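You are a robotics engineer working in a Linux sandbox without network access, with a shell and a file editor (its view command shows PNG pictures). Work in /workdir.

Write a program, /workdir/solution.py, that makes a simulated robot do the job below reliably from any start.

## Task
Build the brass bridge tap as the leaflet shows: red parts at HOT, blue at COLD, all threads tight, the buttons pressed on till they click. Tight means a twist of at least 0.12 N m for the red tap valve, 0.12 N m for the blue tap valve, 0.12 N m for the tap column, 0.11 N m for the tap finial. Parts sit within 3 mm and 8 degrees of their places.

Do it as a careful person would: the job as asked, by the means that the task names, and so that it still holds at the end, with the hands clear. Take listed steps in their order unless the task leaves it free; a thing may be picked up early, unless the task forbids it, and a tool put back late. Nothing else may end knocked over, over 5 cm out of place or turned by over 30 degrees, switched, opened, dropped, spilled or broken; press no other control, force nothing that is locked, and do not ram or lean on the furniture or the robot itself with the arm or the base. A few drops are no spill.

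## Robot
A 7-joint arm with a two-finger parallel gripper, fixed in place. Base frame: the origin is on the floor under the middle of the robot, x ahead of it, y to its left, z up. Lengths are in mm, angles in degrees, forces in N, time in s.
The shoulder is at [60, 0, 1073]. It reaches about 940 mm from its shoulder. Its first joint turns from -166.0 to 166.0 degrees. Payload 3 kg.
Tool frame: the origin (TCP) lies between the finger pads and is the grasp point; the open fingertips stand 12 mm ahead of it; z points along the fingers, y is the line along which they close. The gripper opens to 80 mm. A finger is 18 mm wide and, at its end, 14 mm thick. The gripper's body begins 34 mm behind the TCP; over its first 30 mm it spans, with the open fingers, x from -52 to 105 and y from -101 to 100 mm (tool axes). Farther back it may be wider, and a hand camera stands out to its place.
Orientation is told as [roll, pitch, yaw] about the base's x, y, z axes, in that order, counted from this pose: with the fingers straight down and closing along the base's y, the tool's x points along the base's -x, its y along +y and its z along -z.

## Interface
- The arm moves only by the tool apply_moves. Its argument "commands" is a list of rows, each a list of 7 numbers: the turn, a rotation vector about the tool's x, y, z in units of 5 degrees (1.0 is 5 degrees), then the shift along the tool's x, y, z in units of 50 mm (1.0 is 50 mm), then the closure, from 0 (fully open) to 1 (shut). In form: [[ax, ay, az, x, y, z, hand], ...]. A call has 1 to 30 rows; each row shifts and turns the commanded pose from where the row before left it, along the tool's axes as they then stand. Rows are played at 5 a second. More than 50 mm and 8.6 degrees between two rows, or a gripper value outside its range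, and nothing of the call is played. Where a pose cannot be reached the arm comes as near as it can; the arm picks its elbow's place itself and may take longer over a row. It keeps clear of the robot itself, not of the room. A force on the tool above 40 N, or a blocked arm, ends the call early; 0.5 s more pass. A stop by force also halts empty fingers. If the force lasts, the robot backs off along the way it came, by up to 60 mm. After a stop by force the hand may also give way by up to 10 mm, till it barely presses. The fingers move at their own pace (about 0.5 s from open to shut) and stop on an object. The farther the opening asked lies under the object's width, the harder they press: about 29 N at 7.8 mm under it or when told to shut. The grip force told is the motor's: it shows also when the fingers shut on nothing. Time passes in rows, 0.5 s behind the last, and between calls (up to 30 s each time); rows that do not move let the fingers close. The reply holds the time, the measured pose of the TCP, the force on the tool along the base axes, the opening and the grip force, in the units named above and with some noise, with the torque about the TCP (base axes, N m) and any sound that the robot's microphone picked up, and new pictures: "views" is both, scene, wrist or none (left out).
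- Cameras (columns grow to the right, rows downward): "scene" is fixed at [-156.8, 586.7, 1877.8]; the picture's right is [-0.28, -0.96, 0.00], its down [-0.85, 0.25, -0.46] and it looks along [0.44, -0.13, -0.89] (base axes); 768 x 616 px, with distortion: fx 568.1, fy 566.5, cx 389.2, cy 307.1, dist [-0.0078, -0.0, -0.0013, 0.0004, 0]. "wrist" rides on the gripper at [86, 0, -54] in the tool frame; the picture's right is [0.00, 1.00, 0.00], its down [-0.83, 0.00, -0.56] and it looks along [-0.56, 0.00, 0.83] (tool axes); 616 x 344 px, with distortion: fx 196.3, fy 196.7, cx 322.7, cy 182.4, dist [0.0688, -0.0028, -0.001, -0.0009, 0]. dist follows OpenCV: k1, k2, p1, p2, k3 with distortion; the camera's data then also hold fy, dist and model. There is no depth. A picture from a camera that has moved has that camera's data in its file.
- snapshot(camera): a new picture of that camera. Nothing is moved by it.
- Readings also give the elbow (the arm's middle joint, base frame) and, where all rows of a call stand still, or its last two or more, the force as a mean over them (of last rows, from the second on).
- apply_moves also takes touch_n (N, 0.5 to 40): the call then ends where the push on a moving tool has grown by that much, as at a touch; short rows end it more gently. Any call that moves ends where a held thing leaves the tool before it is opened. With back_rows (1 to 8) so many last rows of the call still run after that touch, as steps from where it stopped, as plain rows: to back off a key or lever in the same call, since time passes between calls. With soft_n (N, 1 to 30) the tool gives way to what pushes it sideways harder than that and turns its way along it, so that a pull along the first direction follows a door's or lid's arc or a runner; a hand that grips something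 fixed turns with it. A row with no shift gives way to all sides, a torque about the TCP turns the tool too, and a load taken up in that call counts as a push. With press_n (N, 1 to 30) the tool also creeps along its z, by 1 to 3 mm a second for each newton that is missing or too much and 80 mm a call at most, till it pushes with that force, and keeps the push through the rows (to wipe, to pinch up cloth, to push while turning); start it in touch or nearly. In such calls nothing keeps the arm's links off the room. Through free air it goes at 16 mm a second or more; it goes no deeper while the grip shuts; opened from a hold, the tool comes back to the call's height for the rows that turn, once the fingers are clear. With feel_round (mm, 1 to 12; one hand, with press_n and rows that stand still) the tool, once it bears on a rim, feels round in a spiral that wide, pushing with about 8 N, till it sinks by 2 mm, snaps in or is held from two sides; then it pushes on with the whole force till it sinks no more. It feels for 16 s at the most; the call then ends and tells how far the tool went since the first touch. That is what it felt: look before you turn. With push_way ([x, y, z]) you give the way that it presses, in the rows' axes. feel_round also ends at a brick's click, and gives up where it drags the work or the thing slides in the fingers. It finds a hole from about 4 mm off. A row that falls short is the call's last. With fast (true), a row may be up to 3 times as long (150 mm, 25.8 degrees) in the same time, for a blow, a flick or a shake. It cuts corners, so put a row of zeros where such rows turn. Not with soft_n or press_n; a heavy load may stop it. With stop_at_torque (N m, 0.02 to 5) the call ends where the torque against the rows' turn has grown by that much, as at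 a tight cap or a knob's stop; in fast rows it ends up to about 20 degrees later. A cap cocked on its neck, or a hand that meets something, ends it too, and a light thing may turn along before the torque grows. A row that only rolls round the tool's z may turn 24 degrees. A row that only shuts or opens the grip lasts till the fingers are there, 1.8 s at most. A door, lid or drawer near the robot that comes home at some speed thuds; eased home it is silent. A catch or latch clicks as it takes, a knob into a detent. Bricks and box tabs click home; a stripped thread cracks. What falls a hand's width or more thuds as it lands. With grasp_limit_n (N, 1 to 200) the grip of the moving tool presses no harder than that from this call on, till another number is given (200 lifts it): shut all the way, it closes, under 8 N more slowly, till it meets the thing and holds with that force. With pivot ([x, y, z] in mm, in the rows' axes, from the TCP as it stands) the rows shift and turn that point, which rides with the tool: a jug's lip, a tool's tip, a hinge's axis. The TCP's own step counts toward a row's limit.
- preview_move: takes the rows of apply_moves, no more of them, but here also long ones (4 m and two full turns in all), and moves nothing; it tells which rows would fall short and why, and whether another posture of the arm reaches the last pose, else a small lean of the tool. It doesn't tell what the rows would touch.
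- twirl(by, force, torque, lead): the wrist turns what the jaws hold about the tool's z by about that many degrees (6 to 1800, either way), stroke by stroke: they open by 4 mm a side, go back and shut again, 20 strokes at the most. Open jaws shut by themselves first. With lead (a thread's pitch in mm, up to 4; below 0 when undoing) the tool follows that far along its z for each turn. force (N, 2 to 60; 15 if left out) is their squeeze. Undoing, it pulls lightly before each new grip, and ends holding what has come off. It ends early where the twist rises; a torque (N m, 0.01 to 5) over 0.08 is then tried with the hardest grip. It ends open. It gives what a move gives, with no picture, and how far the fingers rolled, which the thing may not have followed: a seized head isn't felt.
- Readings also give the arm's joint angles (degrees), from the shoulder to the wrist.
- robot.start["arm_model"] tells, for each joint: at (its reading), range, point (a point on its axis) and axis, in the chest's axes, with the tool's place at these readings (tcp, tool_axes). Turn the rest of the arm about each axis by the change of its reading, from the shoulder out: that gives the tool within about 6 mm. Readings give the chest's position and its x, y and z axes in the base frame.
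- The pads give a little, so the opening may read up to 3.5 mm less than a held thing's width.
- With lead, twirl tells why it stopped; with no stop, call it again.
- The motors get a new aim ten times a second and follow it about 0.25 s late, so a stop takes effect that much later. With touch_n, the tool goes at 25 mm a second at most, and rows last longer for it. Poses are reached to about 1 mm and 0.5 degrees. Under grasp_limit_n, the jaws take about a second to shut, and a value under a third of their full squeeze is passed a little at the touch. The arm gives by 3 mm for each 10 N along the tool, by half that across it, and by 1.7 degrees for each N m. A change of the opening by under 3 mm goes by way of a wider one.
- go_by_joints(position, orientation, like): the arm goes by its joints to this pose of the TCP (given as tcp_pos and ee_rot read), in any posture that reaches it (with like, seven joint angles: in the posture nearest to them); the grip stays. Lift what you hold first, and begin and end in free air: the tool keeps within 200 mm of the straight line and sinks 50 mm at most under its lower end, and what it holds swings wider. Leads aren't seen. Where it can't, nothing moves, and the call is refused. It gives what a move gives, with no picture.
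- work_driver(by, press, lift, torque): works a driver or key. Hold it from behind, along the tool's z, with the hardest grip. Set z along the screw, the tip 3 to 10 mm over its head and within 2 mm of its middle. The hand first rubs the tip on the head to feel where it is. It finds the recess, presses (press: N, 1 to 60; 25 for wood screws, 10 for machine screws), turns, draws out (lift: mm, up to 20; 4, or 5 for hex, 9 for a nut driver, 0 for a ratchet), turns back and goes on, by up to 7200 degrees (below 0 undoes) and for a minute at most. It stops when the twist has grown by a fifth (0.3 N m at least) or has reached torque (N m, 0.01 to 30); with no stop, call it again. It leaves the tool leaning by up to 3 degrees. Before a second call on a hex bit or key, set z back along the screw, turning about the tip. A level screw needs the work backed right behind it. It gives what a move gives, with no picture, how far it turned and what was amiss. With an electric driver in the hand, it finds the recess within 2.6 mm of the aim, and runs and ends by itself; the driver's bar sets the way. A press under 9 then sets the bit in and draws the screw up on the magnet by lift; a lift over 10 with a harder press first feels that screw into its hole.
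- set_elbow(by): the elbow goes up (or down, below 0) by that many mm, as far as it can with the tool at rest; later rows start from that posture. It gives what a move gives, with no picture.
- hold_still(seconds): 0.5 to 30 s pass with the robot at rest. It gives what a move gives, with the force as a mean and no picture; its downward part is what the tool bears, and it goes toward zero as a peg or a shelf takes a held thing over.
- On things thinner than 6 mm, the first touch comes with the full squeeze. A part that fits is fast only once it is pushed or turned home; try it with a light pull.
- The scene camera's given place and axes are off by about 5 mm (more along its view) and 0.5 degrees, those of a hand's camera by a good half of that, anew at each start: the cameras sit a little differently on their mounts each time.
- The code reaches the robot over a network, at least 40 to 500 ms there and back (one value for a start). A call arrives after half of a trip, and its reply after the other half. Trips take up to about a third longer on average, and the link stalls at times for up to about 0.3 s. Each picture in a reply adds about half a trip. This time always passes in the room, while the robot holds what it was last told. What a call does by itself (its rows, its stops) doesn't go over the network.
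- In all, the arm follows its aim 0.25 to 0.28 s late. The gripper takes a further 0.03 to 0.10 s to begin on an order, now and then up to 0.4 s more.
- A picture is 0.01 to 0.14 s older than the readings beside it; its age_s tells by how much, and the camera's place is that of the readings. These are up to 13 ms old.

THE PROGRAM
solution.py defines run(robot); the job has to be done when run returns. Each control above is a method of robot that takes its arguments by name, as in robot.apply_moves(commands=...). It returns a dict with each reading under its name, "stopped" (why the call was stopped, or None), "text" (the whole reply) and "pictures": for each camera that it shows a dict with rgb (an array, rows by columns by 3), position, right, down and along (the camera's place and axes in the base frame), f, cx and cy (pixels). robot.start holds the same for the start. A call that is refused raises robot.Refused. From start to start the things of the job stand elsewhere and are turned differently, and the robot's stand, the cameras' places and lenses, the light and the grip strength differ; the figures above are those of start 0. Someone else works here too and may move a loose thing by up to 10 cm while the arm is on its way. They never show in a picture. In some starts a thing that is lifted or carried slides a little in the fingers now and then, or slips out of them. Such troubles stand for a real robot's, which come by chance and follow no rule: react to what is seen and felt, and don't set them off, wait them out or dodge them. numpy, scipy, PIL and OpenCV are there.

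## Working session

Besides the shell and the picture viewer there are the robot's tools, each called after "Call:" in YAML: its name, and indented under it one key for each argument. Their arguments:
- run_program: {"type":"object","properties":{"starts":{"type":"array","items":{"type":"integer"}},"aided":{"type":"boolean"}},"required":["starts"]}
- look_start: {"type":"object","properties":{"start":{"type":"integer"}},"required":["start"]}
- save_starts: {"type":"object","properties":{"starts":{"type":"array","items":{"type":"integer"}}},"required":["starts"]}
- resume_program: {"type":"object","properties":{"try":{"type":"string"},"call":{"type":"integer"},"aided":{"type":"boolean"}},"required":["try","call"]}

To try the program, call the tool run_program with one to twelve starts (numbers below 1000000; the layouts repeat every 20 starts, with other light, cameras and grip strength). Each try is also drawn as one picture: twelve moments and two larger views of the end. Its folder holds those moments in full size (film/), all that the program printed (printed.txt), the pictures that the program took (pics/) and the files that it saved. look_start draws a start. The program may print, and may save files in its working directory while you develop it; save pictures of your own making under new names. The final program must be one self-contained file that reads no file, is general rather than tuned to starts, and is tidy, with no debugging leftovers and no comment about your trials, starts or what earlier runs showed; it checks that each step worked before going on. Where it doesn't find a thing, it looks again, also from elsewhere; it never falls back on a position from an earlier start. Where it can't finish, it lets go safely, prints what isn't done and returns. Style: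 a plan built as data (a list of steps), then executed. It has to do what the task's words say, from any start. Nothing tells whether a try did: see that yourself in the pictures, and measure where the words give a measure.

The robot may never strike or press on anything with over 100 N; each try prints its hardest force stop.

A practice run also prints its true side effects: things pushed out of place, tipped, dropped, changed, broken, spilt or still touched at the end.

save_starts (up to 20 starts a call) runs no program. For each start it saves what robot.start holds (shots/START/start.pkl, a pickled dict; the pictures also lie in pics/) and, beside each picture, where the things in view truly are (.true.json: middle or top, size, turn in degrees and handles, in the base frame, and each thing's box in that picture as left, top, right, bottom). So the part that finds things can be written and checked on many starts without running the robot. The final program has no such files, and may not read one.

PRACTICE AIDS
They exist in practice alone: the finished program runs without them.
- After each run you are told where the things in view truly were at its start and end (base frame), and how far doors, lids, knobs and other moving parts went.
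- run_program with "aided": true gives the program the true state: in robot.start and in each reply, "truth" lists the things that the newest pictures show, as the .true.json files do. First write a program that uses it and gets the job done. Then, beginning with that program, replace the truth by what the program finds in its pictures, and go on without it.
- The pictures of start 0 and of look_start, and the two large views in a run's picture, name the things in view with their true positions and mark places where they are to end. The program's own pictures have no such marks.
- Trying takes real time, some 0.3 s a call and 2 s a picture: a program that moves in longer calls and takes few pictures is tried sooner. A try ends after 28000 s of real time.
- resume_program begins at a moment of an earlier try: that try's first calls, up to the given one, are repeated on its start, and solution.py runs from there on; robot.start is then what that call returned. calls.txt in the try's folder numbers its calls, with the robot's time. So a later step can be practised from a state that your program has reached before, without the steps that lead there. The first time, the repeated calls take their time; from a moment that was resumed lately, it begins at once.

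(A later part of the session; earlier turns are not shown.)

View /workdir/tmp/a.png

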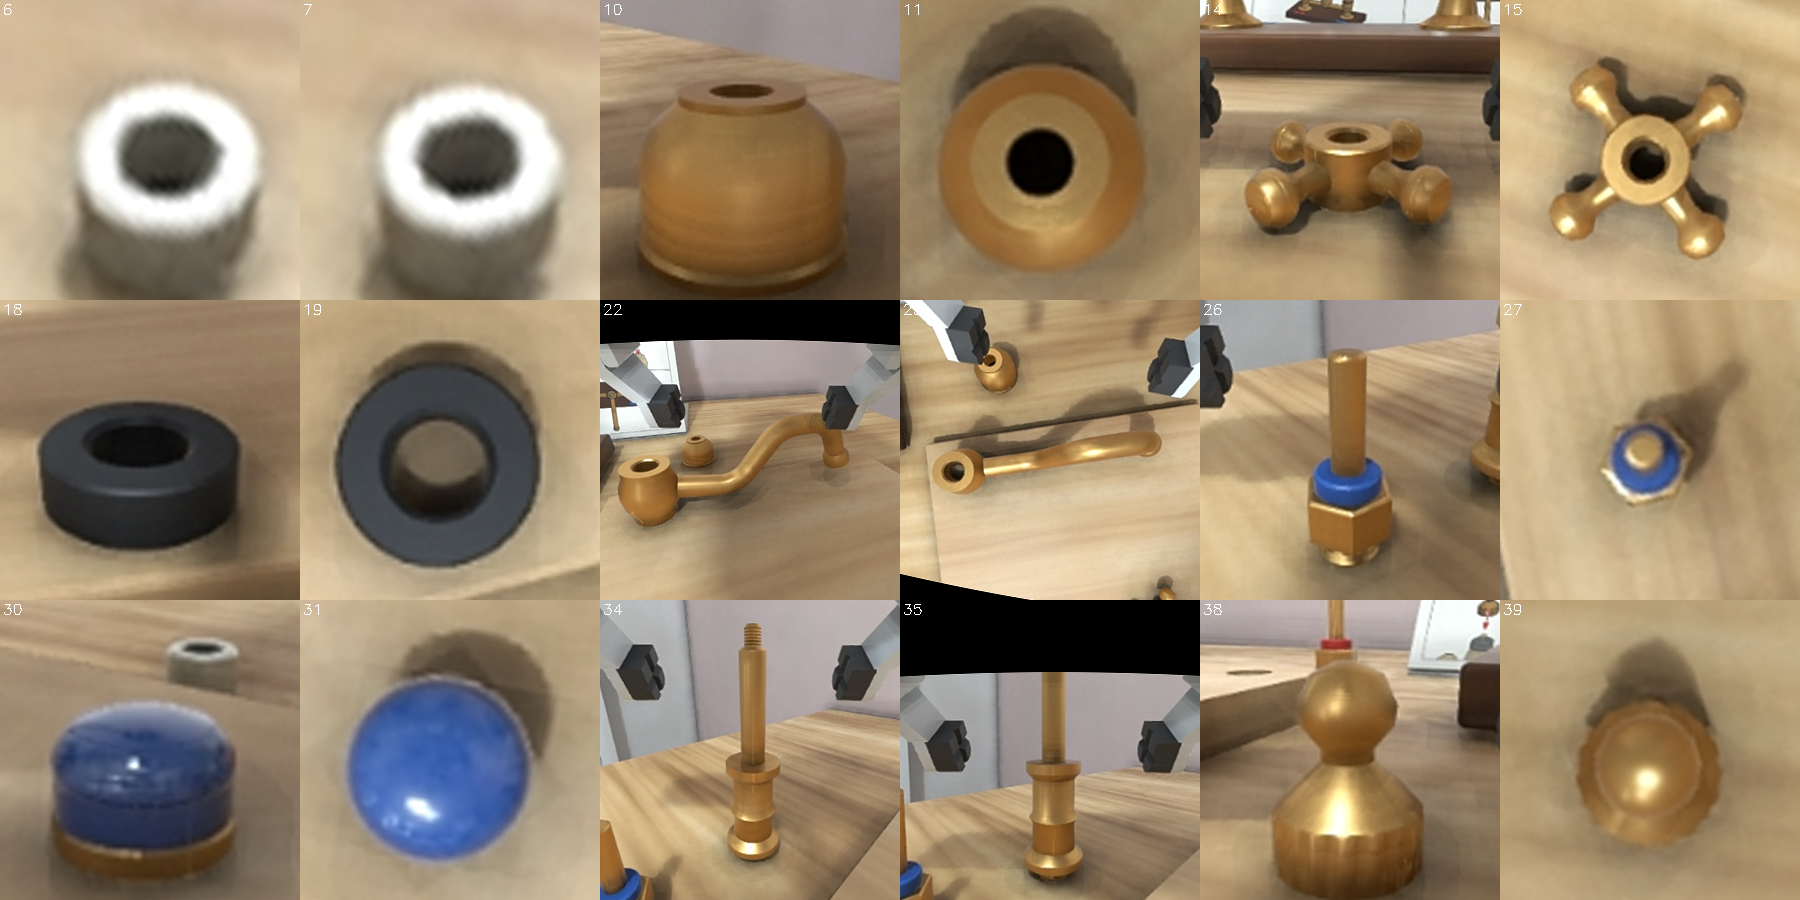

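```bash
cd /workdir; cat > src/b_geometry.py <<'EOF'
# ---------------------------------------------------------------- geometry

UP = np.array([0.0, 0.0, 1.0])


def vec(*values):
    return np.array(values, float)


def unit(v):
    v = np.asarray(v, float)
    return v / np.maximum(np.linalg.norm(v, axis=-1, keepdims=True), 1e-9)


def dot(a, b):
    return np.sum(a * b, axis=-1)


def turn(axis, degrees):
    """Rotation matrix about an axis."""
    return Rotation.from_rotvec(unit(axis) * degrees, degrees=True).as_matrix()


def rot_z(degrees):
    return turn(UP, degrees)


def swing(a, b):
    """Shortest rotation that takes direction a to direction b."""
    axis = np.cross(a, b)
    if np.linalg.norm(axis) < 1e-9:
        axis = np.cross(a, vec(0.6, 0.8, 0.01))
    return turn(axis, angle_between(a, b))


def angle_between(a, b):
    return np.degrees(np.arccos(np.clip(dot(unit(a), unit(b)), -1, 1)))


def wrap(degrees, period=360.0):
    return (degrees + period / 2) % period - period / 2


def heading(v):
    return np.degrees(np.arctan2(v[1], v[0]))


def level(degrees):
    """Horizontal unit vector with this heading."""
    return vec(np.cos(np.radians(degrees)), np.sin(np.radians(degrees)), 0)


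class Pose:
    """A rigid placement: position p in mm and rotation matrix R."""

    def __init__(self, p=(0, 0, 0), R=np.eye(3)):
        self.p = np.array(p, float)
        self.R = np.array(R, float)

    def __matmul__(self, other):
        return Pose(self.p + self.R @ other.p, self.R @ other.R)

    def inverse(self):
        return Pose(-self.R.T @ self.p, self.R.T)

    def to_world(self, points):
        return np.asarray(points, float) @ self.R.T + self.p

    def to_local(self, points):
        return (np.asarray(points, float) - self.p) @ self.R

    def moved(self, shift):
        return Pose(self.p + shift, self.R)

    def turned(self, R, about):
        return Pose(about + R @ (self.p - about), R @ self.R)

    def at(self, height):
        """The point on the own z axis at this height."""
        return self.p + height * self.axis

    def angle_to(self, other):
        return np.degrees(Rotation.from_matrix(self.R.T @ other.R).magnitude())

    @property
    def axis(self):
        return self.R[:, 2]

    @property
    def tilt(self):
        return angle_between(self.axis, UP)

    @property
    def yaw(self):
        return heading(swing(self.axis, UP) @ self.R[:, 0])


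# ---------------------------------------------------------------- solids

BRASS, WHITE, BLACK, RED, BLUE, WALNUT, BEECH = range(7)


def subdivide(points, spacing):
    """A polyline with extra points, so that no piece is longer than spacing."""
    points = np.asarray(points, float)
    pieces = [np.linspace(a, b, int(np.ceil(np.linalg.norm(b - a) / spacing)), endpoint=False)
              for a, b in zip(points[:-1], points[1:])]
    return np.vstack(pieces + [points[-1:]])


def loft(outline, profile, spacing=2.0):
    """Vertex grid of a closed outline in xy that is scaled along a (scale, z) profile."""
    profile = subdivide(profile, spacing)
    xy = profile[:, None, :1] * outline[None]
    return np.dstack([xy, np.repeat(profile[:, 1:], len(outline), axis=1)])


def circle(count):
    angles = np.arange(count) * 2 * np.pi / count
    return np.stack([np.cos(angles), np.sin(angles)], axis=1)


def lathe(profile, spacing=2.0):
    """Turned solid; the (radius, z) profile runs up on the outside and down in a bore."""
    widest = max(radius for radius, _ in profile)
    return loft(circle(int(np.clip(widest * 3.5, 24, 56))), profile, spacing)


def hex_prism(profile):
    corners = circle(6)[:, ::-1][::-1] / np.cos(np.pi / 6)
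    return loft(subdivide(np.vstack([corners, corners[:1]]), 0.2)[:-1], profile)


def slab(length, width, bottom, top, spacing=4.0):
    """A box round the z axis."""
    corners = vec((1, -1), (1, 1), (-1, 1), (-1, -1), (1, -1)) * (length, width) / 2
    size = max(length, width) / 2
    profile = [(0, bottom), (size, bottom), (size, top), (0, top)]
    return loft(subdivide(corners, spacing)[:-1] / size, profile, spacing)


def tube(path, radius):
    """A round tube along a path in the xz plane, given as (x, z) points."""
    path = np.insert(subdivide(path, 2.0), 1, 0, axis=1)
    side = vec(0, 1, 0)
    normal = np.cross(side, unit(np.gradient(path, axis=0)))
    ring = circle(28) * radius
    return path[:, None] + ring[None, :, :1] * normal[:, None] + ring[None, :, 1:] * side


class Shape:
    """A solid made of (material, vertex grid) skins, ready to yield its contours in a view."""

    def __init__(self, skins, voxel=0.6):
        edges, faces = zip(*(self._edges_and_faces(grid, material) for material, grid in skins))
        self.mid, self.tangent, self.n1, self.n2, self.crease, self.material = map(
            np.concatenate, zip(*edges))
        self.points, self.normals, self.point_material, self.area = map(np.concatenate, zip(*faces))
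        corners = np.vstack([grid.reshape(-1, 3) for _, grid in skins])
        self.low, self.high = corners.min(0), corners.max(0)
        self.centre = (self.low + self.high) / 2
        self.radius = np.linalg.norm(corners - self.centre, axis=1).max()
        self.hull = corners[ConvexHull(corners).vertices]
        self.voxel = voxel
        self.shell = self._voxelise(skins)

    @staticmethod
    def _edges_and_faces(grid, material):
        following = np.roll(grid, -1, axis=1)
        cross = np.cross(following[1:] - grid[:-1], grid[1:] - following[:-1])
        normal = unit(cross)
        centre = (grid[:-1] + grid[1:] + following[:-1] + following[1:]) / 4
        above = np.concatenate([normal, normal[-1:]])
        below = np.concatenate([normal[:1], normal])
        rings = ((grid + following) / 2, following - grid, below, above)
        ribs = ((grid[:-1] + grid[1:]) / 2, grid[1:] - grid[:-1], np.roll(normal, 1, axis=1), normal)
        mid, tangent, n1, n2 = (np.concatenate([a.reshape(-1, 3), b.reshape(-1, 3)])
                                for a, b in zip(rings, ribs))
        crease = dot(n1, n2) < np.cos(np.radians(33))
        keep = (dot(n1, n2) < 0.99999) & (np.linalg.norm(tangent, axis=1) > 0.2)
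        edges = (mid[keep], unit(tangent[keep]), n1[keep], n2[keep], crease[keep],
                 np.full(keep.sum(), material))
        area = np.linalg.norm(cross, axis=-1).ravel() / 2
        return edges, (centre.reshape(-1, 3), normal.reshape(-1, 3), np.full(len(area), material), area)

    def _voxelise(self, skins):
        """Marks a layer of cells just under the surface: enough to stop a ray."""
        shell = np.zeros(((self.high - self.low) / self.voxel).astype(int) + 3, bool)
        for _, grid in skins:
            following = np.roll(grid, -1, axis=1)
            normal = unit(np.cross(following[1:] - grid[:-1], grid[1:] - following[:-1]))
            for a, b in itertools.product(np.linspace(0.1, 0.9, 5), repeat=2):
                lower = grid[:-1] * (1 - a) + following[:-1] * a
                upper = grid[1:] * (1 - a) + following[1:] * a
                for depth in (1.0, 1.8):
                    inner = lower * (1 - b) + upper * b - normal * depth * self.voxel
                    shell[self._cells(inner, shell.shape)] = True
        shell[[0, -1]] = shell[:, [0, -1]] = shell[:, :, [0, -1]] = False
        return shell

    def _cells(self, points, size):
        cells = np.clip(((points - self.low) / self.voxel + 1).astype(int), 0, np.array(size) - 1)
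        return cells[..., 0], cells[..., 1], cells[..., 2]

    def blocks(self, points, eye):
        """Which points this solid hides from the eye; all in the solid's own frame."""
        way = unit(eye - points)
        way[way == 0] = 1e-9
        a, b = (self.low - points) / way, (self.high - points) / way
        enter = np.maximum(np.minimum(a, b).max(1), 0)
        leave = np.minimum(np.maximum(a, b).min(1), np.linalg.norm(eye - points, axis=1))
        hidden = np.zeros(len(points), bool)
        near = np.flatnonzero(leave > enter)
        if len(near):
            steps = np.arange(0, (leave - enter)[near].max(), 1.3 * self.voxel)
            run = np.minimum(enter[near, None] + steps, leave[near, None])
            samples = points[near, None] + run[..., None] * way[near, None]
            hidden[near] = self.shell[self._cells(samples, self.shell.shape)].any(1)
        return hidden

    def contours(self, eye, limit):
        """Visible outline and crease points with their normals across the line of sight."""
        sight = eye - self.mid
        front1, front2 = dot(self.n1, sight) > 0, dot(self.n2, sight) > 0
        outline = front1 != front2
        index = np.flatnonzero(outline | (front1 & self.crease))
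        if len(index) > limit:
            index = index[np.linspace(0, len(index) - 1, limit).astype(int)]
        sight, outward = unit(sight[index]), unit(self.n1[index] + self.n2[index])
        across = unit(np.cross(self.tangent[index], sight))
        across *= np.where(dot(across, outward) < 0, -1, 1)[:, None]
        grazing = unit(outward - dot(outward, sight)[:, None] * sight)
        normal = np.where(self.crease[index, None], across, grazing)
        seen = ~self.blocks(self.mid[index] + outward * self.voxel * 0.7, eye)
        index = index[seen]
        return self.mid[index], normal[seen], self.material[index], outline[index]

    def sample(self, count):
        """Indices of surface points spread evenly by area."""
        total = np.cumsum(self.area)
        return np.searchsorted(total, (np.arange(count) * 0.618034 % 1) * total[-1])
EOF
cat > src/a_head.py <<'EOF'
"""Builds the brass bridge tap."""
import itertools
from dataclasses import dataclass, field

import cv2
import numpy as np
from scipy import ndimage
from scipy.spatial import ConvexHull, cKDTree
from scipy.spatial.transform import Rotation


EOF
cat > src/d_vision.py <<'EOF'
# ---------------------------------------------------------------- pictures

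class View:
    """A picture with its camera; mount is the correction of the camera's given place."""

    def __init__(self, picture, mount, tool=None, opening=None):
        self.rgb = picture["rgb"]
        self.focal = vec(picture["f"], picture.get("fy", picture["f"]))
        self.middle = vec(picture["cx"], picture["cy"])
        self.distortion = np.array(picture.get("dist", np.zeros(5)), float)
        axes = np.column_stack([picture["right"], picture["down"], picture["along"]])
        self.given = Pose(picture["position"], Rotation.from_matrix(axes).as_matrix())
        self.mount, self.tool, self.opening = mount, tool, opening
        self.size = vec(self.rgb.shape[1], self.rgb.shape[0])
        colour = self.rgb.astype(np.float32)
        logs = np.log(cv2.GaussianBlur(colour, (0, 0), 0.6) + 4)
        self.logs = np.dstack([logs.mean(2), logs[..., 0] - logs[..., 1], logs[..., 1] - logs[..., 2]])

    @property
    def camera(self):
        return self.given @ self.mount

    @property
    def eye(self):
        return self.given.to_world(self.mount.p)

    def project(self, points):
        """Pixel of each point; points behind or far beside the camera land outside the picture."""
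        local = self.camera.to_local(points)
        x, y = np.moveaxis(np.clip(local[..., :2] / np.maximum(local[..., 2:], 1e-3), -2.2, 2.2), -1, 0)
        k1, k2, p1, p2, k3 = self.distortion
        r2 = x * x + y * y
        gain = 1 + r2 * (k1 + r2 * (k2 + r2 * k3))
        bent = np.stack([x * gain + 2 * p1 * x * y + p2 * (r2 + 2 * x * x),
                         y * gain + 2 * p2 * x * y + p1 * (r2 + 2 * y * y)], axis=-1)
        return np.where(local[..., 2:] > 1, bent * self.focal + self.middle, -1e3)

    def rays(self, pixels):
        matrix = np.array([[self.focal[0], 0, self.middle[0]], [0, self.focal[1], self.middle[1]], [0, 0, 1]])
        flat = cv2.undistortPoints(np.asarray(pixels, float).reshape(-1, 1, 2), matrix, self.distortion)
        return unit(np.insert(flat[:, 0], 2, 1, axis=1) @ self.camera.R.T)

    def on_plane(self, pixels, z):
        """Where the rays through these pixels meet the level z."""
        rays = self.rays(pixels)
        return self.eye + rays * ((z - self.eye[2]) / np.minimum(rays[:, 2], -1e-3))[:, None]

    def inside(self, pixels, margin=2):
        return np.all((pixels >= margin) & (pixels <= self.size - 1 - margin), axis=-1)

    @staticmethod
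    def read(image, pixels):
        """Interpolated image values at a two-dimensional array of pixels."""
        return cv2.remap(image, pixels.astype(np.float32), None, cv2.INTER_LINEAR,
                         borderMode=cv2.BORDER_REPLICATE)
EOF
cat > dev/load.py <<'EOF'
import glob, pickle, json, time, sys
def _load(g, upto='z'):
    for f in sorted(glob.glob('/workdir/src/*.py')):
        if f.split('/')[-1][0] <= upto:
            exec(compile(open(f).read(), f, 'exec'), g)
_load(globals())
def things(i): return json.load(open(f'/workdir/shots/{i}/pics/000_scene.true.json'))['things']
EOF
cat > dev/geo.py <<'EOF'
import sys; sys.path.insert(0,'/workdir/dev')
from load import *
def measure(shape,pose,view,reach=3.0,limit=600,others=()):
    eye=pose.to_local(view.eye)
    X,N,mat,outl=shape.contours(eye,limit)
    Xw=pose.to_world(X); Nw=N@pose.R.T
    uv=view.project(Xw); d=view.project(Xw+Nw*0.5)-uv; ppm=np.linalg.norm(d,axis=1)*2; n=unit(d)
    ok=view.inside(uv,reach+3)
    if not ok.any(): return None
    X,N,Xw,Nw,uv,n,ppm,outl=(a[ok] for a in (X,N,Xw,Nw,uv,n,ppm,outl))
    s=np.arange(-reach-1,reach+1.01,0.5)
    t=n[:,::-1]*(1,-1)
    if not hasattr(view,'f32'): view.f32=np.sqrt(view.rgb.astype('f4'))
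    prof=sum(view.read(view.f32,uv[:,None]+s[None,:,None]*n[:,None]+k*t[:,None]) for k in (-1,0,1))/3
    g=prof[:,2:]-prof[:,:-2]
    gm=g.mean(-1,keepdims=True); e=np.sqrt(gm[...,0]**2+6*((g-gm)**2).sum(-1)); s=s[1:-1]
    sc=e*np.exp(-0.5*(s/reach)**2)
    k=np.clip(sc.argmax(1),1,len(s)-2); i=np.arange(len(k))
    a,b,c=e[i,k-1],e[i,k],e[i,k+1]
    off=s[k]+0.5*np.clip(0.5*(a-c)/np.minimum(a-2*b+c,-1e-6),-1,1)
    w=np.clip(b/0.8,0,1)**2*(b>=a)*(b>=c)
    return dict(X=X,N=N,Xw=Xw,Nw=Nw,uv=uv,n=n,ppm=ppm,off=off,w=w,outl=outl)
def fit(items,mount,reaches,cal=False,free=(0,1,2,5),verbose=False):
    """items: list of [shape,pose,views]"""
    for reach in reaches:
        P=6*len(items)+6; H=np.eye(P)*1e-4; g=np.zeros(P); res=[]
        for j,(shape,pose,views) in enumerate(items):
            for v in views:
                m=measure(shape,pose,v,reach)
                if m is None: continue
                J=np.zeros((len(m['w']),P)); c=pose.to_world(shape.centre)
                Jo=np.hstack([m['Nw'],np.cross(m['Xw']-c,m['Nw'])*np.pi/180])
                J[:,6*j+np.array(free)]=Jo[:,list(free)]
                if cal:
                    Rc=v.camera.R
                    J[:,-6:]=-np.hstack([m['Nw']@Rc,np.cross(m['Xw']-v.eye,m['Nw'])@Rc*np.pi/180])
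                J*=m['ppm'][:,None]
                w=m['w']/(1+(m['off']/(reach/3))**2)
                H+=J.T@(J*w[:,None]); g+=J.T@(w*m['off']); res.append(m['off'][m['w']>0.5])
        x=np.linalg.solve(H,g)
        for j,it in enumerate(items):
            c=it[1].to_world(it[0].centre); d=x[6*j:6*j+6]
            it[1]=it[1].turned(Rotation.from_rotvec(d[3:],degrees=True).as_matrix(),c).moved(d[:3])
        if cal:
            nm=mount@Pose(x[-6:-3],Rotation.from_rotvec(x[-3:],degrees=True).as_matrix()); mount.p,mount.R=nm.p,nm.R
        if verbose: print(reach,'mad',np.median(np.abs(np.concatenate(res))).round(3),mount.p.round(2),Rotation.from_matrix(mount.R).as_rotvec(degrees=True).round(2),items[0][1].p.round(2),round(items[0][1].yaw,2))
def overlay(shape,pose,view,size=400,w=None,centre=None,draw=True):
    o=pose.to_world(shape.centre if centre is None else centre); d=unit(o-view.eye); ex=unit(np.cross(d,UP)); ey=np.cross(d,ex)
    w=w or shape.radius*2.2+4
    a,b=np.meshgrid((np.arange(size)-size/2)*w/size,(np.arange(size)-size/2)*w/size)
    uv=view.project(o+a[...,None]*ex+b[...,None]*ey).astype('f4')
    im=cv2.remap(view.rgb,uv,None,cv2.INTER_CUBIC)[:,:,::-1].copy()
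    if draw:
        X,N,mat,outl=shape.contours(pose.to_local(view.eye),3000); Xw=pose.to_world(X)-view.eye
        D=np.linalg.norm(o-view.eye); q=np.stack([Xw@ex,Xw@ey],1)/(Xw@d)[:,None]*D*size/w+size/2
        for p,ol in zip(q,outl): cv2.circle(im,(int(p[0]*8),int(p[1]*8)),8,(0,255,0) if ol else (255,255,0),-1,cv2.LINE_AA,3)
    return im
def grid(ims,n):
    ims=list(ims); ims+=[np.zeros_like(ims[0])]*(-len(ims)%n)
    return np.vstack([np.hstack(ims[k:k+n]) for k in range(0,len(ims),n)])
EOF
cat > tmp/c3.py <<'EOF'
import sys; sys.path.insert(0,'dev')
from geo import *
mount=Pose()
L=pickle.load(open('runs/003_start18/log.pkl','rb'))+pickle.load(open('runs/004_start18/log.pkl','rb'))
VS=[(l[0],View(l[2]['pictures']['wrist'],mount)) for l in L]
bv=[v for t,v in VS if t in('body','post')]
rim=lathe([(18,84),(18,90),(9.7,90),(9.7,84)])
S=Shape([(BRASS,rim)])
ex=level(94)
items=[[S,Pose(vec(678,108,904)+ex*k*84),bv] for k in (-1,0,1)]
fit(items,mount,[8,8,8,6,6,4,4,3,3,2,2,2,1.5,1.5,1.5,1.5],cal=True,verbose=True,free=(0,1,2))
for it in items: print(it[1].p.round(2))
print(np.linalg.norm(items[0][1].p-items[2][1].p),heading(items[2][1].p-items[0][1].p))
for v in bv:
    print([ (np.median(m['off'][m['w']>.5]).round(2), np.median(np.abs(m['off'][m['w']>.5])).round(2)) for m in (measure(S,it[1],v,1.5) for it in items) if m])
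pickle.dump((mount.p,mount.R),open('tmp/mount18.pkl','wb'))
cv2.imwrite('tmp/a.png',grid([overlay(S,items[0][1],v,250,60,vec(0,0,90)) for v in bv],7))
EOF
python3 tmp/c3.py | sed 's/np.float64//g'
```

```text
8 mad 2.88 [-1.49  1.29 -1.1 ] [-0.16  0.1  -0.07] [684.32  23.54 903.53] 0.0
8 mad 1.055 [-2.1   1.85 -0.75] [-0.21  0.16 -0.2 ] [684.76  23.57 903.27] 0.0
8 mad 0.521 [-2.08  1.89 -0.45] [-0.23  0.12 -0.21] [684.82  23.7  903.19] 0.0
6 mad 0.454 [-2.01  2.09 -0.29] [-0.16  0.1  -0.2 ] [684.82  23.75 903.16] 0.0
6 mad 0.451 [-2.03  2.11 -0.26] [-0.16  0.11 -0.2 ] [684.82  23.75 903.15] 0.0
4 mad 0.434 [-2.07  2.3  -0.24] [-0.08  0.12 -0.19] [684.83  23.73 903.15] 0.0
4 mad 0.422 [-2.07  2.39 -0.23] [-0.06  0.12 -0.19] [684.84  23.72 903.16] 0.0
3 mad 0.416 [-2.09  2.43 -0.21] [-0.04  0.13 -0.19] [684.85  23.72 903.18] 0.0
3 mad 0.408 [-2.12  2.44 -0.19] [-0.04  0.14 -0.19] [684.86  23.73 903.21] 0.0
2 mad 0.398 [-2.16  2.43 -0.17] [-0.04  0.15 -0.2 ] [684.87  23.74 903.26] 0.0
2 mad 0.386 [-2.2   2.43 -0.14] [-0.04  0.17 -0.2 ] [684.88  23.75 903.29] 0.0
2 mad 0.377 [-2.21  2.44 -0.14] [-0.03  0.17 -0.21] [684.89  23.76 903.33] 0.0
1.5 mad 0.366 [-2.24  2.44 -0.12] [-0.03  0.18 -0.22] [684.92  23.77 903.37] 0.0
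1.5 mad 0.354 [-2.26  2.44 -0.11] [-0.03  0.18 -0.23] [684.95  23.78 903.42] 0.0
1.5 mad 0.349 [-2.27  2.44 -0.1 ] [-0.03  0.19 -0.25] [684.97  23.79 903.45] 0.0
1.5 mad 0.344 [-2.29  2.47 -0.08] [-0.03  0.2  -0.25] [684.99  23.8  903.48] 0.0
[684.99  23.8  903.48]
[678.18 108.36 903.62]
[671.43 192.98 903.73]
169.72207642878905 94.58157160227935
[((0.03), (0.36)), ((0.12), (0.34)), ((0.04), (0.14))]
[((0.14), (0.17)), ((0.11), (0.15)), ((0.04), (0.1))]
[((0.18), (0.21)), ((0.35), (0.4)), ((0.23), (0.32))]
[((0.42), (0.49)), ((0.12), (0.21)), ((0.08), (0.15))]
[((0.39), (0.45)), ((0.34), (0.4)), ((0.21), (0.34))]
[((0.11), (0.3)), ((0.07), (0.1)), ((0.22), (0.4))]
[((0.36), (0.38)), ((0.18), (0.19)), ((0.05), (0.12))]
[((0.24), (0.39)), ((0.17), (0.36)), ((0.16), (0.18))]
[((0.23), (0.37)), ((0.1), (0.35)), ((0.42), (0.46))]
[((0.18), (0.42)), ((0.12), (0.23)), ((0.07), (0.23))]
[((0.35), (0.37)), ((0.19), (0.33)), ((0.1), (0.18))]
[((0.48), (0.48)), ((0.42), (0.45)), ((0.09), (0.38))]
[((0.1), (0.33)), ((0.53), (0.54)), ((0.41), (0.41))]
[((0.02), (0.66)), ((0.08), (0.5)), ((0.54), (0.54))]
[((0.03), (0.15)), ((0.1), (0.17)), ((-0.02), (0.23))]
[((0.39), (0.4)), ((0.28), (0.41)), ((0.15), (0.21))]
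[((0.12), (0.21)), ((0.08), (0.2)), ((0.2), (0.39))]
[((0.35), (0.38)), ((0.18), (0.25)), ((0.19), (0.38))]
[((0.35), (0.43)), ((0.4), (0.4)), ((0.07), (0.37))]
```

View /workdir/tmp/a.png

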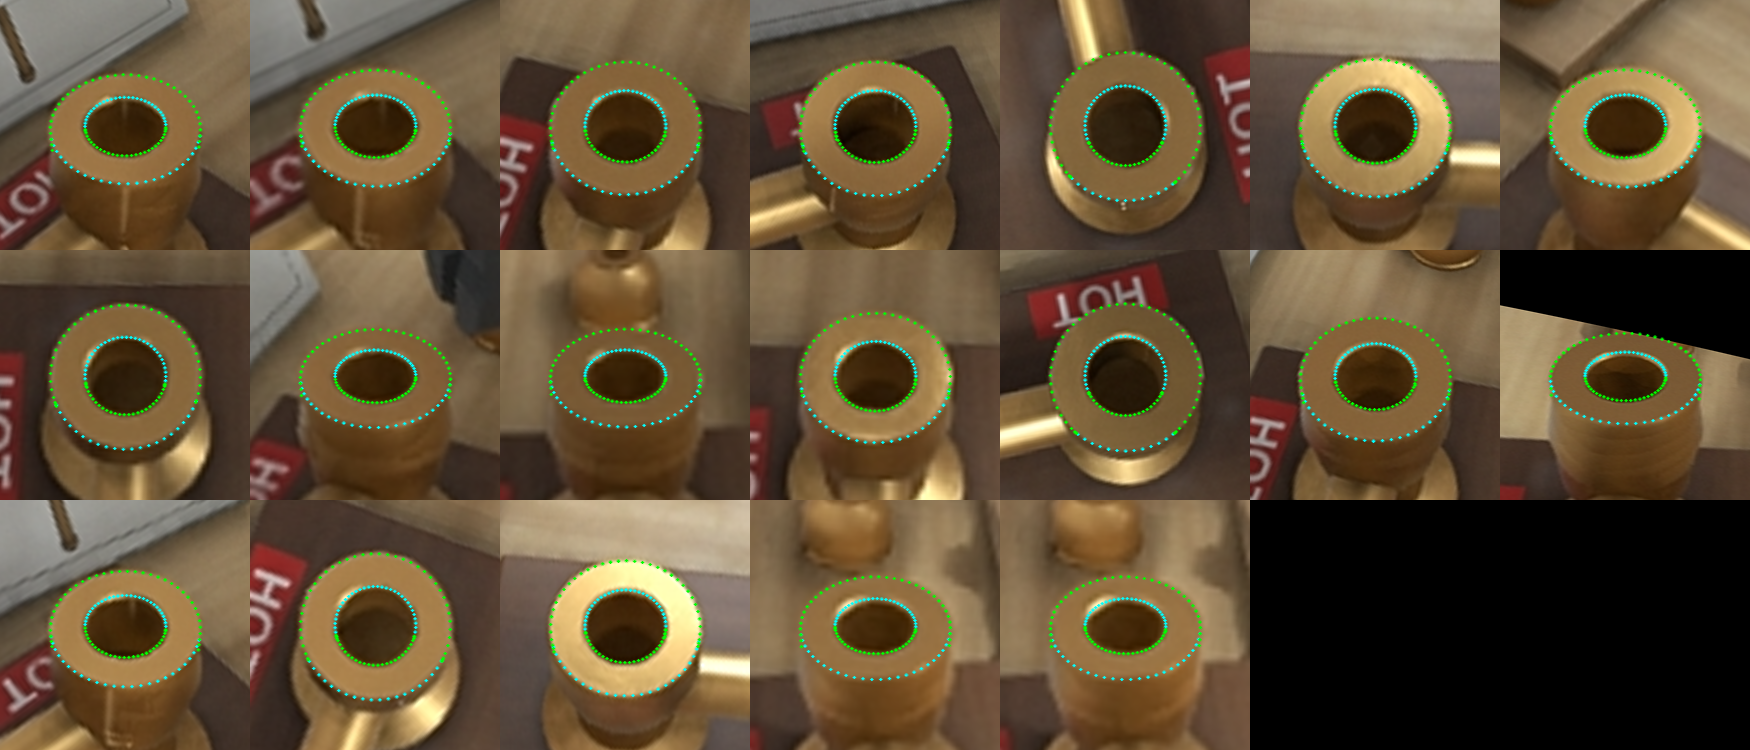

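```bash
cd /workdir; cat > dev/prof.py <<'EOF'
import sys; sys.path.insert(0,'dev')
from geo import *
mount=Pose(*pickle.load(open('tmp/mount18.pkl','rb')))
L=pickle.load(open('runs/003_start18/log.pkl','rb')); n3=len(L); L+=pickle.load(open('runs/004_start18/log.pkl','rb'))
VS=[(l[0],View(l[2]['pictures']['wrist'],mount)) for l in L]
th=things(18)
def views_of(i):
    v=[VS[22+3*(i-1)+k][1] for k in range(3)]+[v for t,v in VS[n3:] if t==str(i)]
    return v
def refine(prof,pose,views,build,iters=8,free=(0,1),prior=3.0,fixed=()):
    prof=np.array(prof,float); p0=prof.copy()
    for it in range(iters):
        S=build(prof); items=[[S,pose,views]]; reach=3 if it<3 else 2 if it<6 else 1.5
        fit(items,mount,[reach]*2,free=free); pose=items[0][1]
        n=len(prof); H=np.eye(2*n)*prior; g=prior*(p0-prof).ravel()
        for v in views:
            m=measure(S,pose,v,reach,1500)
            if m is None: continue
            X=m['X']; r=np.hypot(X[:,0],X[:,1]); q=np.stack([r,X[:,2]],1)
            a,b=prof[:-1],prof[1:]; t=np.clip(dot(q[:,None]-a,b-a)/dot(b-a,b-a),0,1)
            d=np.linalg.norm(a+t[...,None]*(b-a)-q[:,None],axis=2); k=d.argmin(1); i=np.arange(len(k)); t=t[i,k]
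            nr=dot(m['N'][:,:2],X[:,:2])/np.maximum(r,1e-3); nz=m['N'][:,2]
            J=np.zeros((len(k),n,2)); J[i,k]=np.stack([nr,nz],1)*(1-t)[:,None]; J[i,k+1]+=np.stack([nr,nz],1)*t[:,None]
            J=J.reshape(len(k),-1)*m['ppm'][:,None]; w=m['w']/(1+(m['off']/(reach/3))**2)*(d[i,k]<0.4)
            H+=J.T@(J*w[:,None]); g+=J.T@(w*m['off'])
        for j in range(n):
            if p0[j,0]==0: H[2*j,2*j]+=1e6
        for j,c in fixed: H[2*j+c,2*j+c]+=1e6
        prof+=np.linalg.solve(H,g).reshape(-1,2)
    return prof,pose
def show(p): return [tuple(round(float(x),1) for x in q) for q in p]
EOF
cat > tmp/c4.py <<'EOF'
import sys; sys.path.insert(0,'dev')
from prof import *
P={
1:[(4.8,0),(8.4,0),(9,0.6),(9,11.4),(8.4,12),(4.8,12),(4.8,0)],
2:[(14,0),(17.5,0),(18,1),(17.3,2.5),(17.7,6),(18,12),(17.5,16),(16,20),(13.5,23.5),(11.3,25.5),(11,27),(5.3,27),(5.3,22)],
7:[(7.2,0),(13.5,0),(14,0.5),(14,8.5),(13.5,9),(7.2,9),(7.2,0)],
13:[(5,0),(11,0),(11,3),(10.7,3.1),(10.7,11),(9.5,13.3),(7,14.8),(3.5,15.7),(0,16)],
14:[(0,0),(8,0),(8,9),(16.5,9),(16.5,12),(12,17),(11.5,30),(13,34),(11.5,38),(11.5,54),(14,57),(14,62),(6.5,62),(6.5,117),(4,118),(4,128),(0,128)],
15:[(4,0),(13,0),(13,10),(9,15),(4.3,19.5),(4,21.5),(6.3,24.5),(7.3,28),(6.3,32),(3.5,34.3),(0,35)],
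}
out=[]
for i,prof in P.items():
    t=th[i]; pose=Pose(vec(*t['centre'][:2],t['foot_top_z'][0]-0.2)); vs=views_of(i)
    if i==13: vs=vs[3:]; pose=pose.moved(vec(3,4,0))
    if i==1: vs=vs[:3]+views_of(4)[:0]
    build=lambda p: Shape([(BRASS,lathe(p))])
    items=[[build(prof),pose,vs]]; fit(items,mount,[6,4,3],free=(0,1)); pose=items[0][1]
    prof,pose=refine(prof,pose,vs,build)
    print(t['name'],pose.p.round(1),t['centre'],show(prof))
    S=build(prof)
    sel=[vs[k] for k in ((0,1,2) if i==1 else (0,2,3) if i==13 else (0,3,4))]
    out+=[overlay(S,pose,v,320) for v in sel]
cv2.imwrite('tmp/a.png',grid(out,6))
EOF
python3 tmp/c4.py
```

```text
valve seat [533.6 160.3 903.8] [533.0, 160.0, 910.0] [(4.8, 0.0), (8.4, 0.1), (8.5, 0.6), (9.0, 10.9), (8.5, 11.8), (5.0, 11.6), (4.8, 0.0)]
valve cover [ 521.4 -343.9  903.8] [521.0, -344.0, 917.0] [(14.0, 0.0), (17.2, 0.2), (18.4, 1.8), (17.4, 3.0), (17.5, 6.0), (17.4, 12.0), (17.0, 15.8), (15.7, 19.8), (13.3, 23.4), (10.6, 25.5), (10.6, 26.8), (5.0, 26.8), (5.1, 22.0)]
spout seal [455.  -96.9 915.8] [454.0, -97.0, 920.0] [(7.2, 0.0), (13.4, 0.1), (13.6, 0.5), (13.8, 8.5), (13.7, 8.2), (6.6, 8.0), (7.0, -0.0)]
blue tap button [590.  365.8 921.8] [587.0, 363.0, 930.0] [(5.0, 0.0), (10.3, 0.4), (10.8, 2.7), (10.5, 2.8), (10.5, 11.0), (9.4, 13.2), (6.9, 14.7), (3.5, 15.7), (-0.0, 16.0)]
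tap column [523.  502.2 903.8] [522.0, 502.0, 968.0] [(-0.0, 0.0), (7.8, 0.4), (8.0, 9.0), (16.3, 8.4), (16.4, 12.2), (11.8, 16.4), (11.6, 29.7), (13.3, 33.1), (11.4, 37.9), (11.2, 54.1), (14.6, 57.9), (14.9, 63.2), (6.2, 63.1), (6.1, 117.4), (4.4, 118.3), (3.7, 127.0), (-0.0, 128.0)]
tap finial [514.8 231.9 903.8] [514.0, 232.0, 921.0] [(4.0, 0.0), (12.5, -0.0), (12.7, 10.6), (8.7, 14.7), (4.4, 18.9), (5.0, 21.0), (7.1, 24.3), (7.9, 27.4), (6.0, 31.6), (3.2, 34.0), (0.0, 35.2)]
```

View /workdir/tmp/a.png

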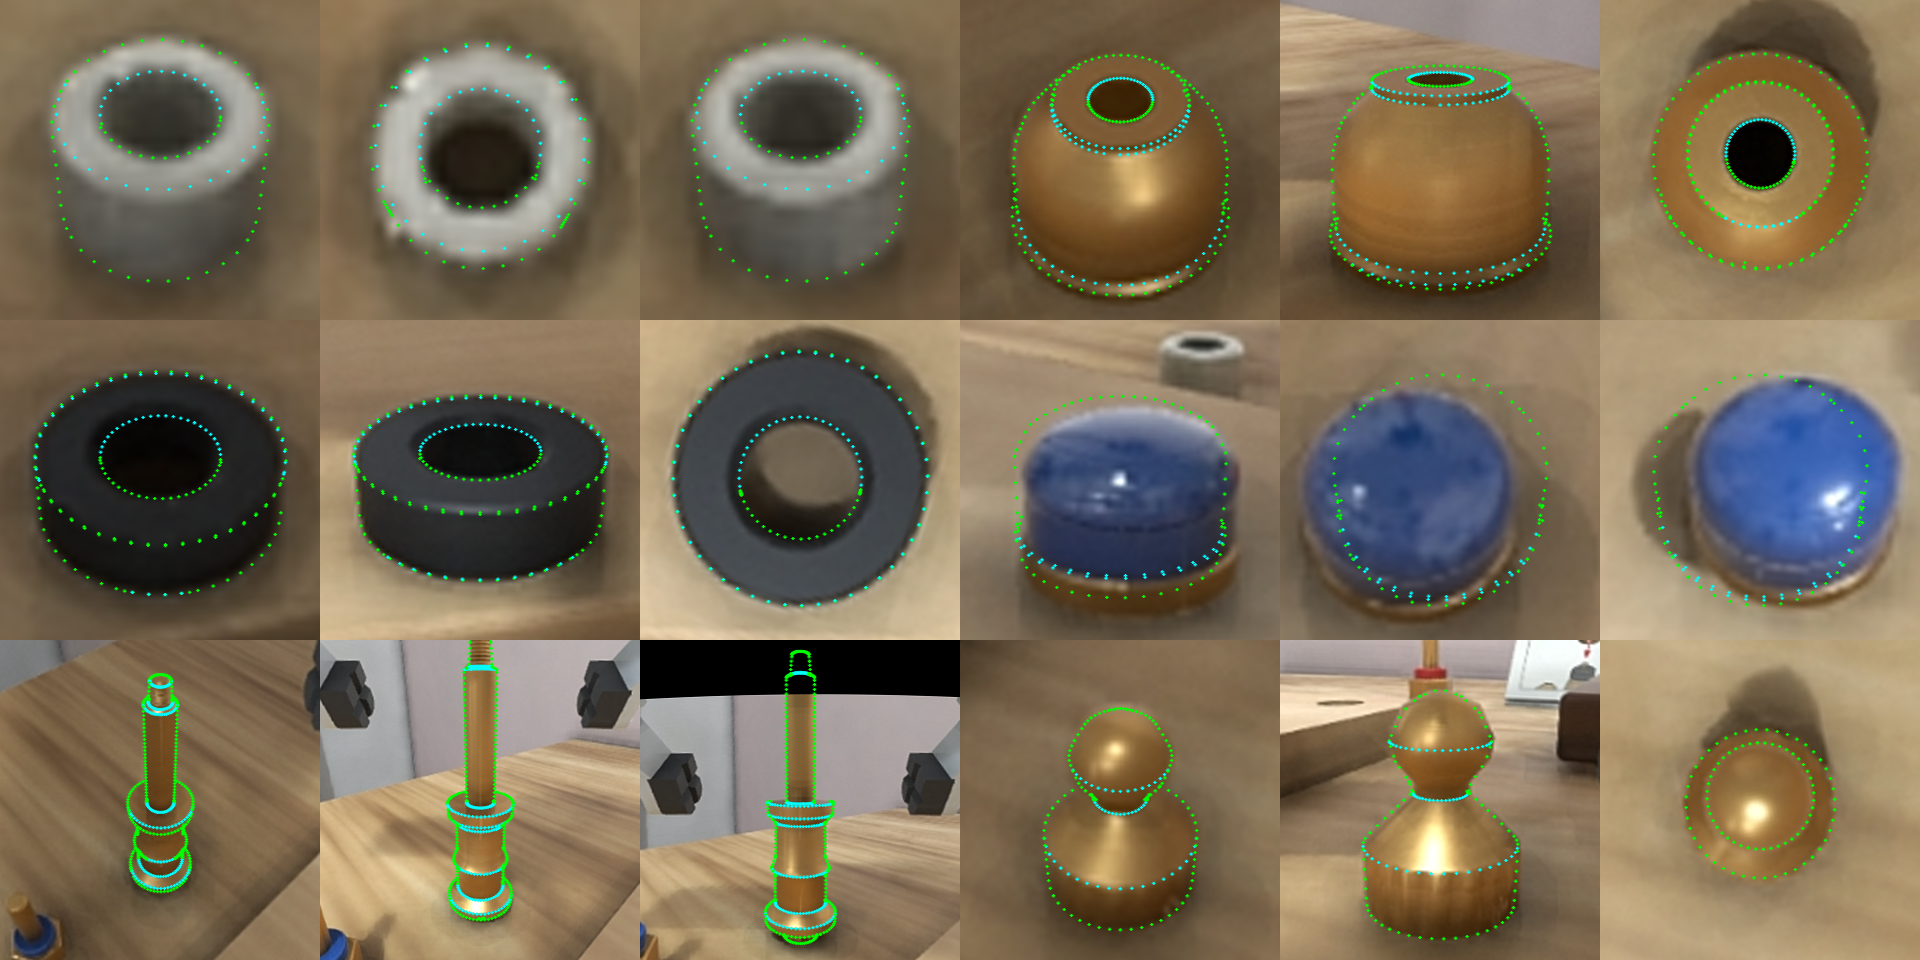

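```bash
cd /workdir; cat > tmp/c5.py <<'EOF'
import sys; sys.path.insert(0,'dev')
from prof import *
def side(view,o,ex,x0,x1,z0,z1,res):
    a,b=np.meshgrid(np.arange(x0,x1,res),np.arange(z1,z0,-res))
    im=cv2.remap(view.rgb,view.project(o+a[...,None]*ex+b[...,None]*UP).astype('f4'),None,cv2.INTER_CUBIC)[:,:,::-1].copy()
    for x in range(int(np.ceil(x0/10))*10,x1,10):
        for z in range(int(np.ceil(z0/10))*10,z1,10):
            cv2.circle(im,(int((x-x0)/res),int((z1-z)/res)),2,(0,255,0) if x%50 and z%50 else (0,0,255),-1)
    return im
v=views_of(8)
o=vec(607.2,-231,916); ex=level(-89)
a=side(v[3],o+vec(-2,138,0),level(-89),-30,170,-10,90,0.125)
b=side(v[0],o+vec(-2,138,0),level(-89),-30,170,-10,90,0.25)
c=side(v[4],o+vec(-2,138,0),level(-89),-30,170,-10,90,0.25)
bs=[v for t,v in VS if t=='bodyside'][0]
d=side(bs,vec(678.2,108.4,903.8),level(94.6),-140,140,0,100,0.175)
cv2.imwrite('tmp/a.png',np.vstack([a,np.hstack([b,c]),d[:,:1600]]))
EOF
python3 tmp/c5.py
```

```text
(no output)
```

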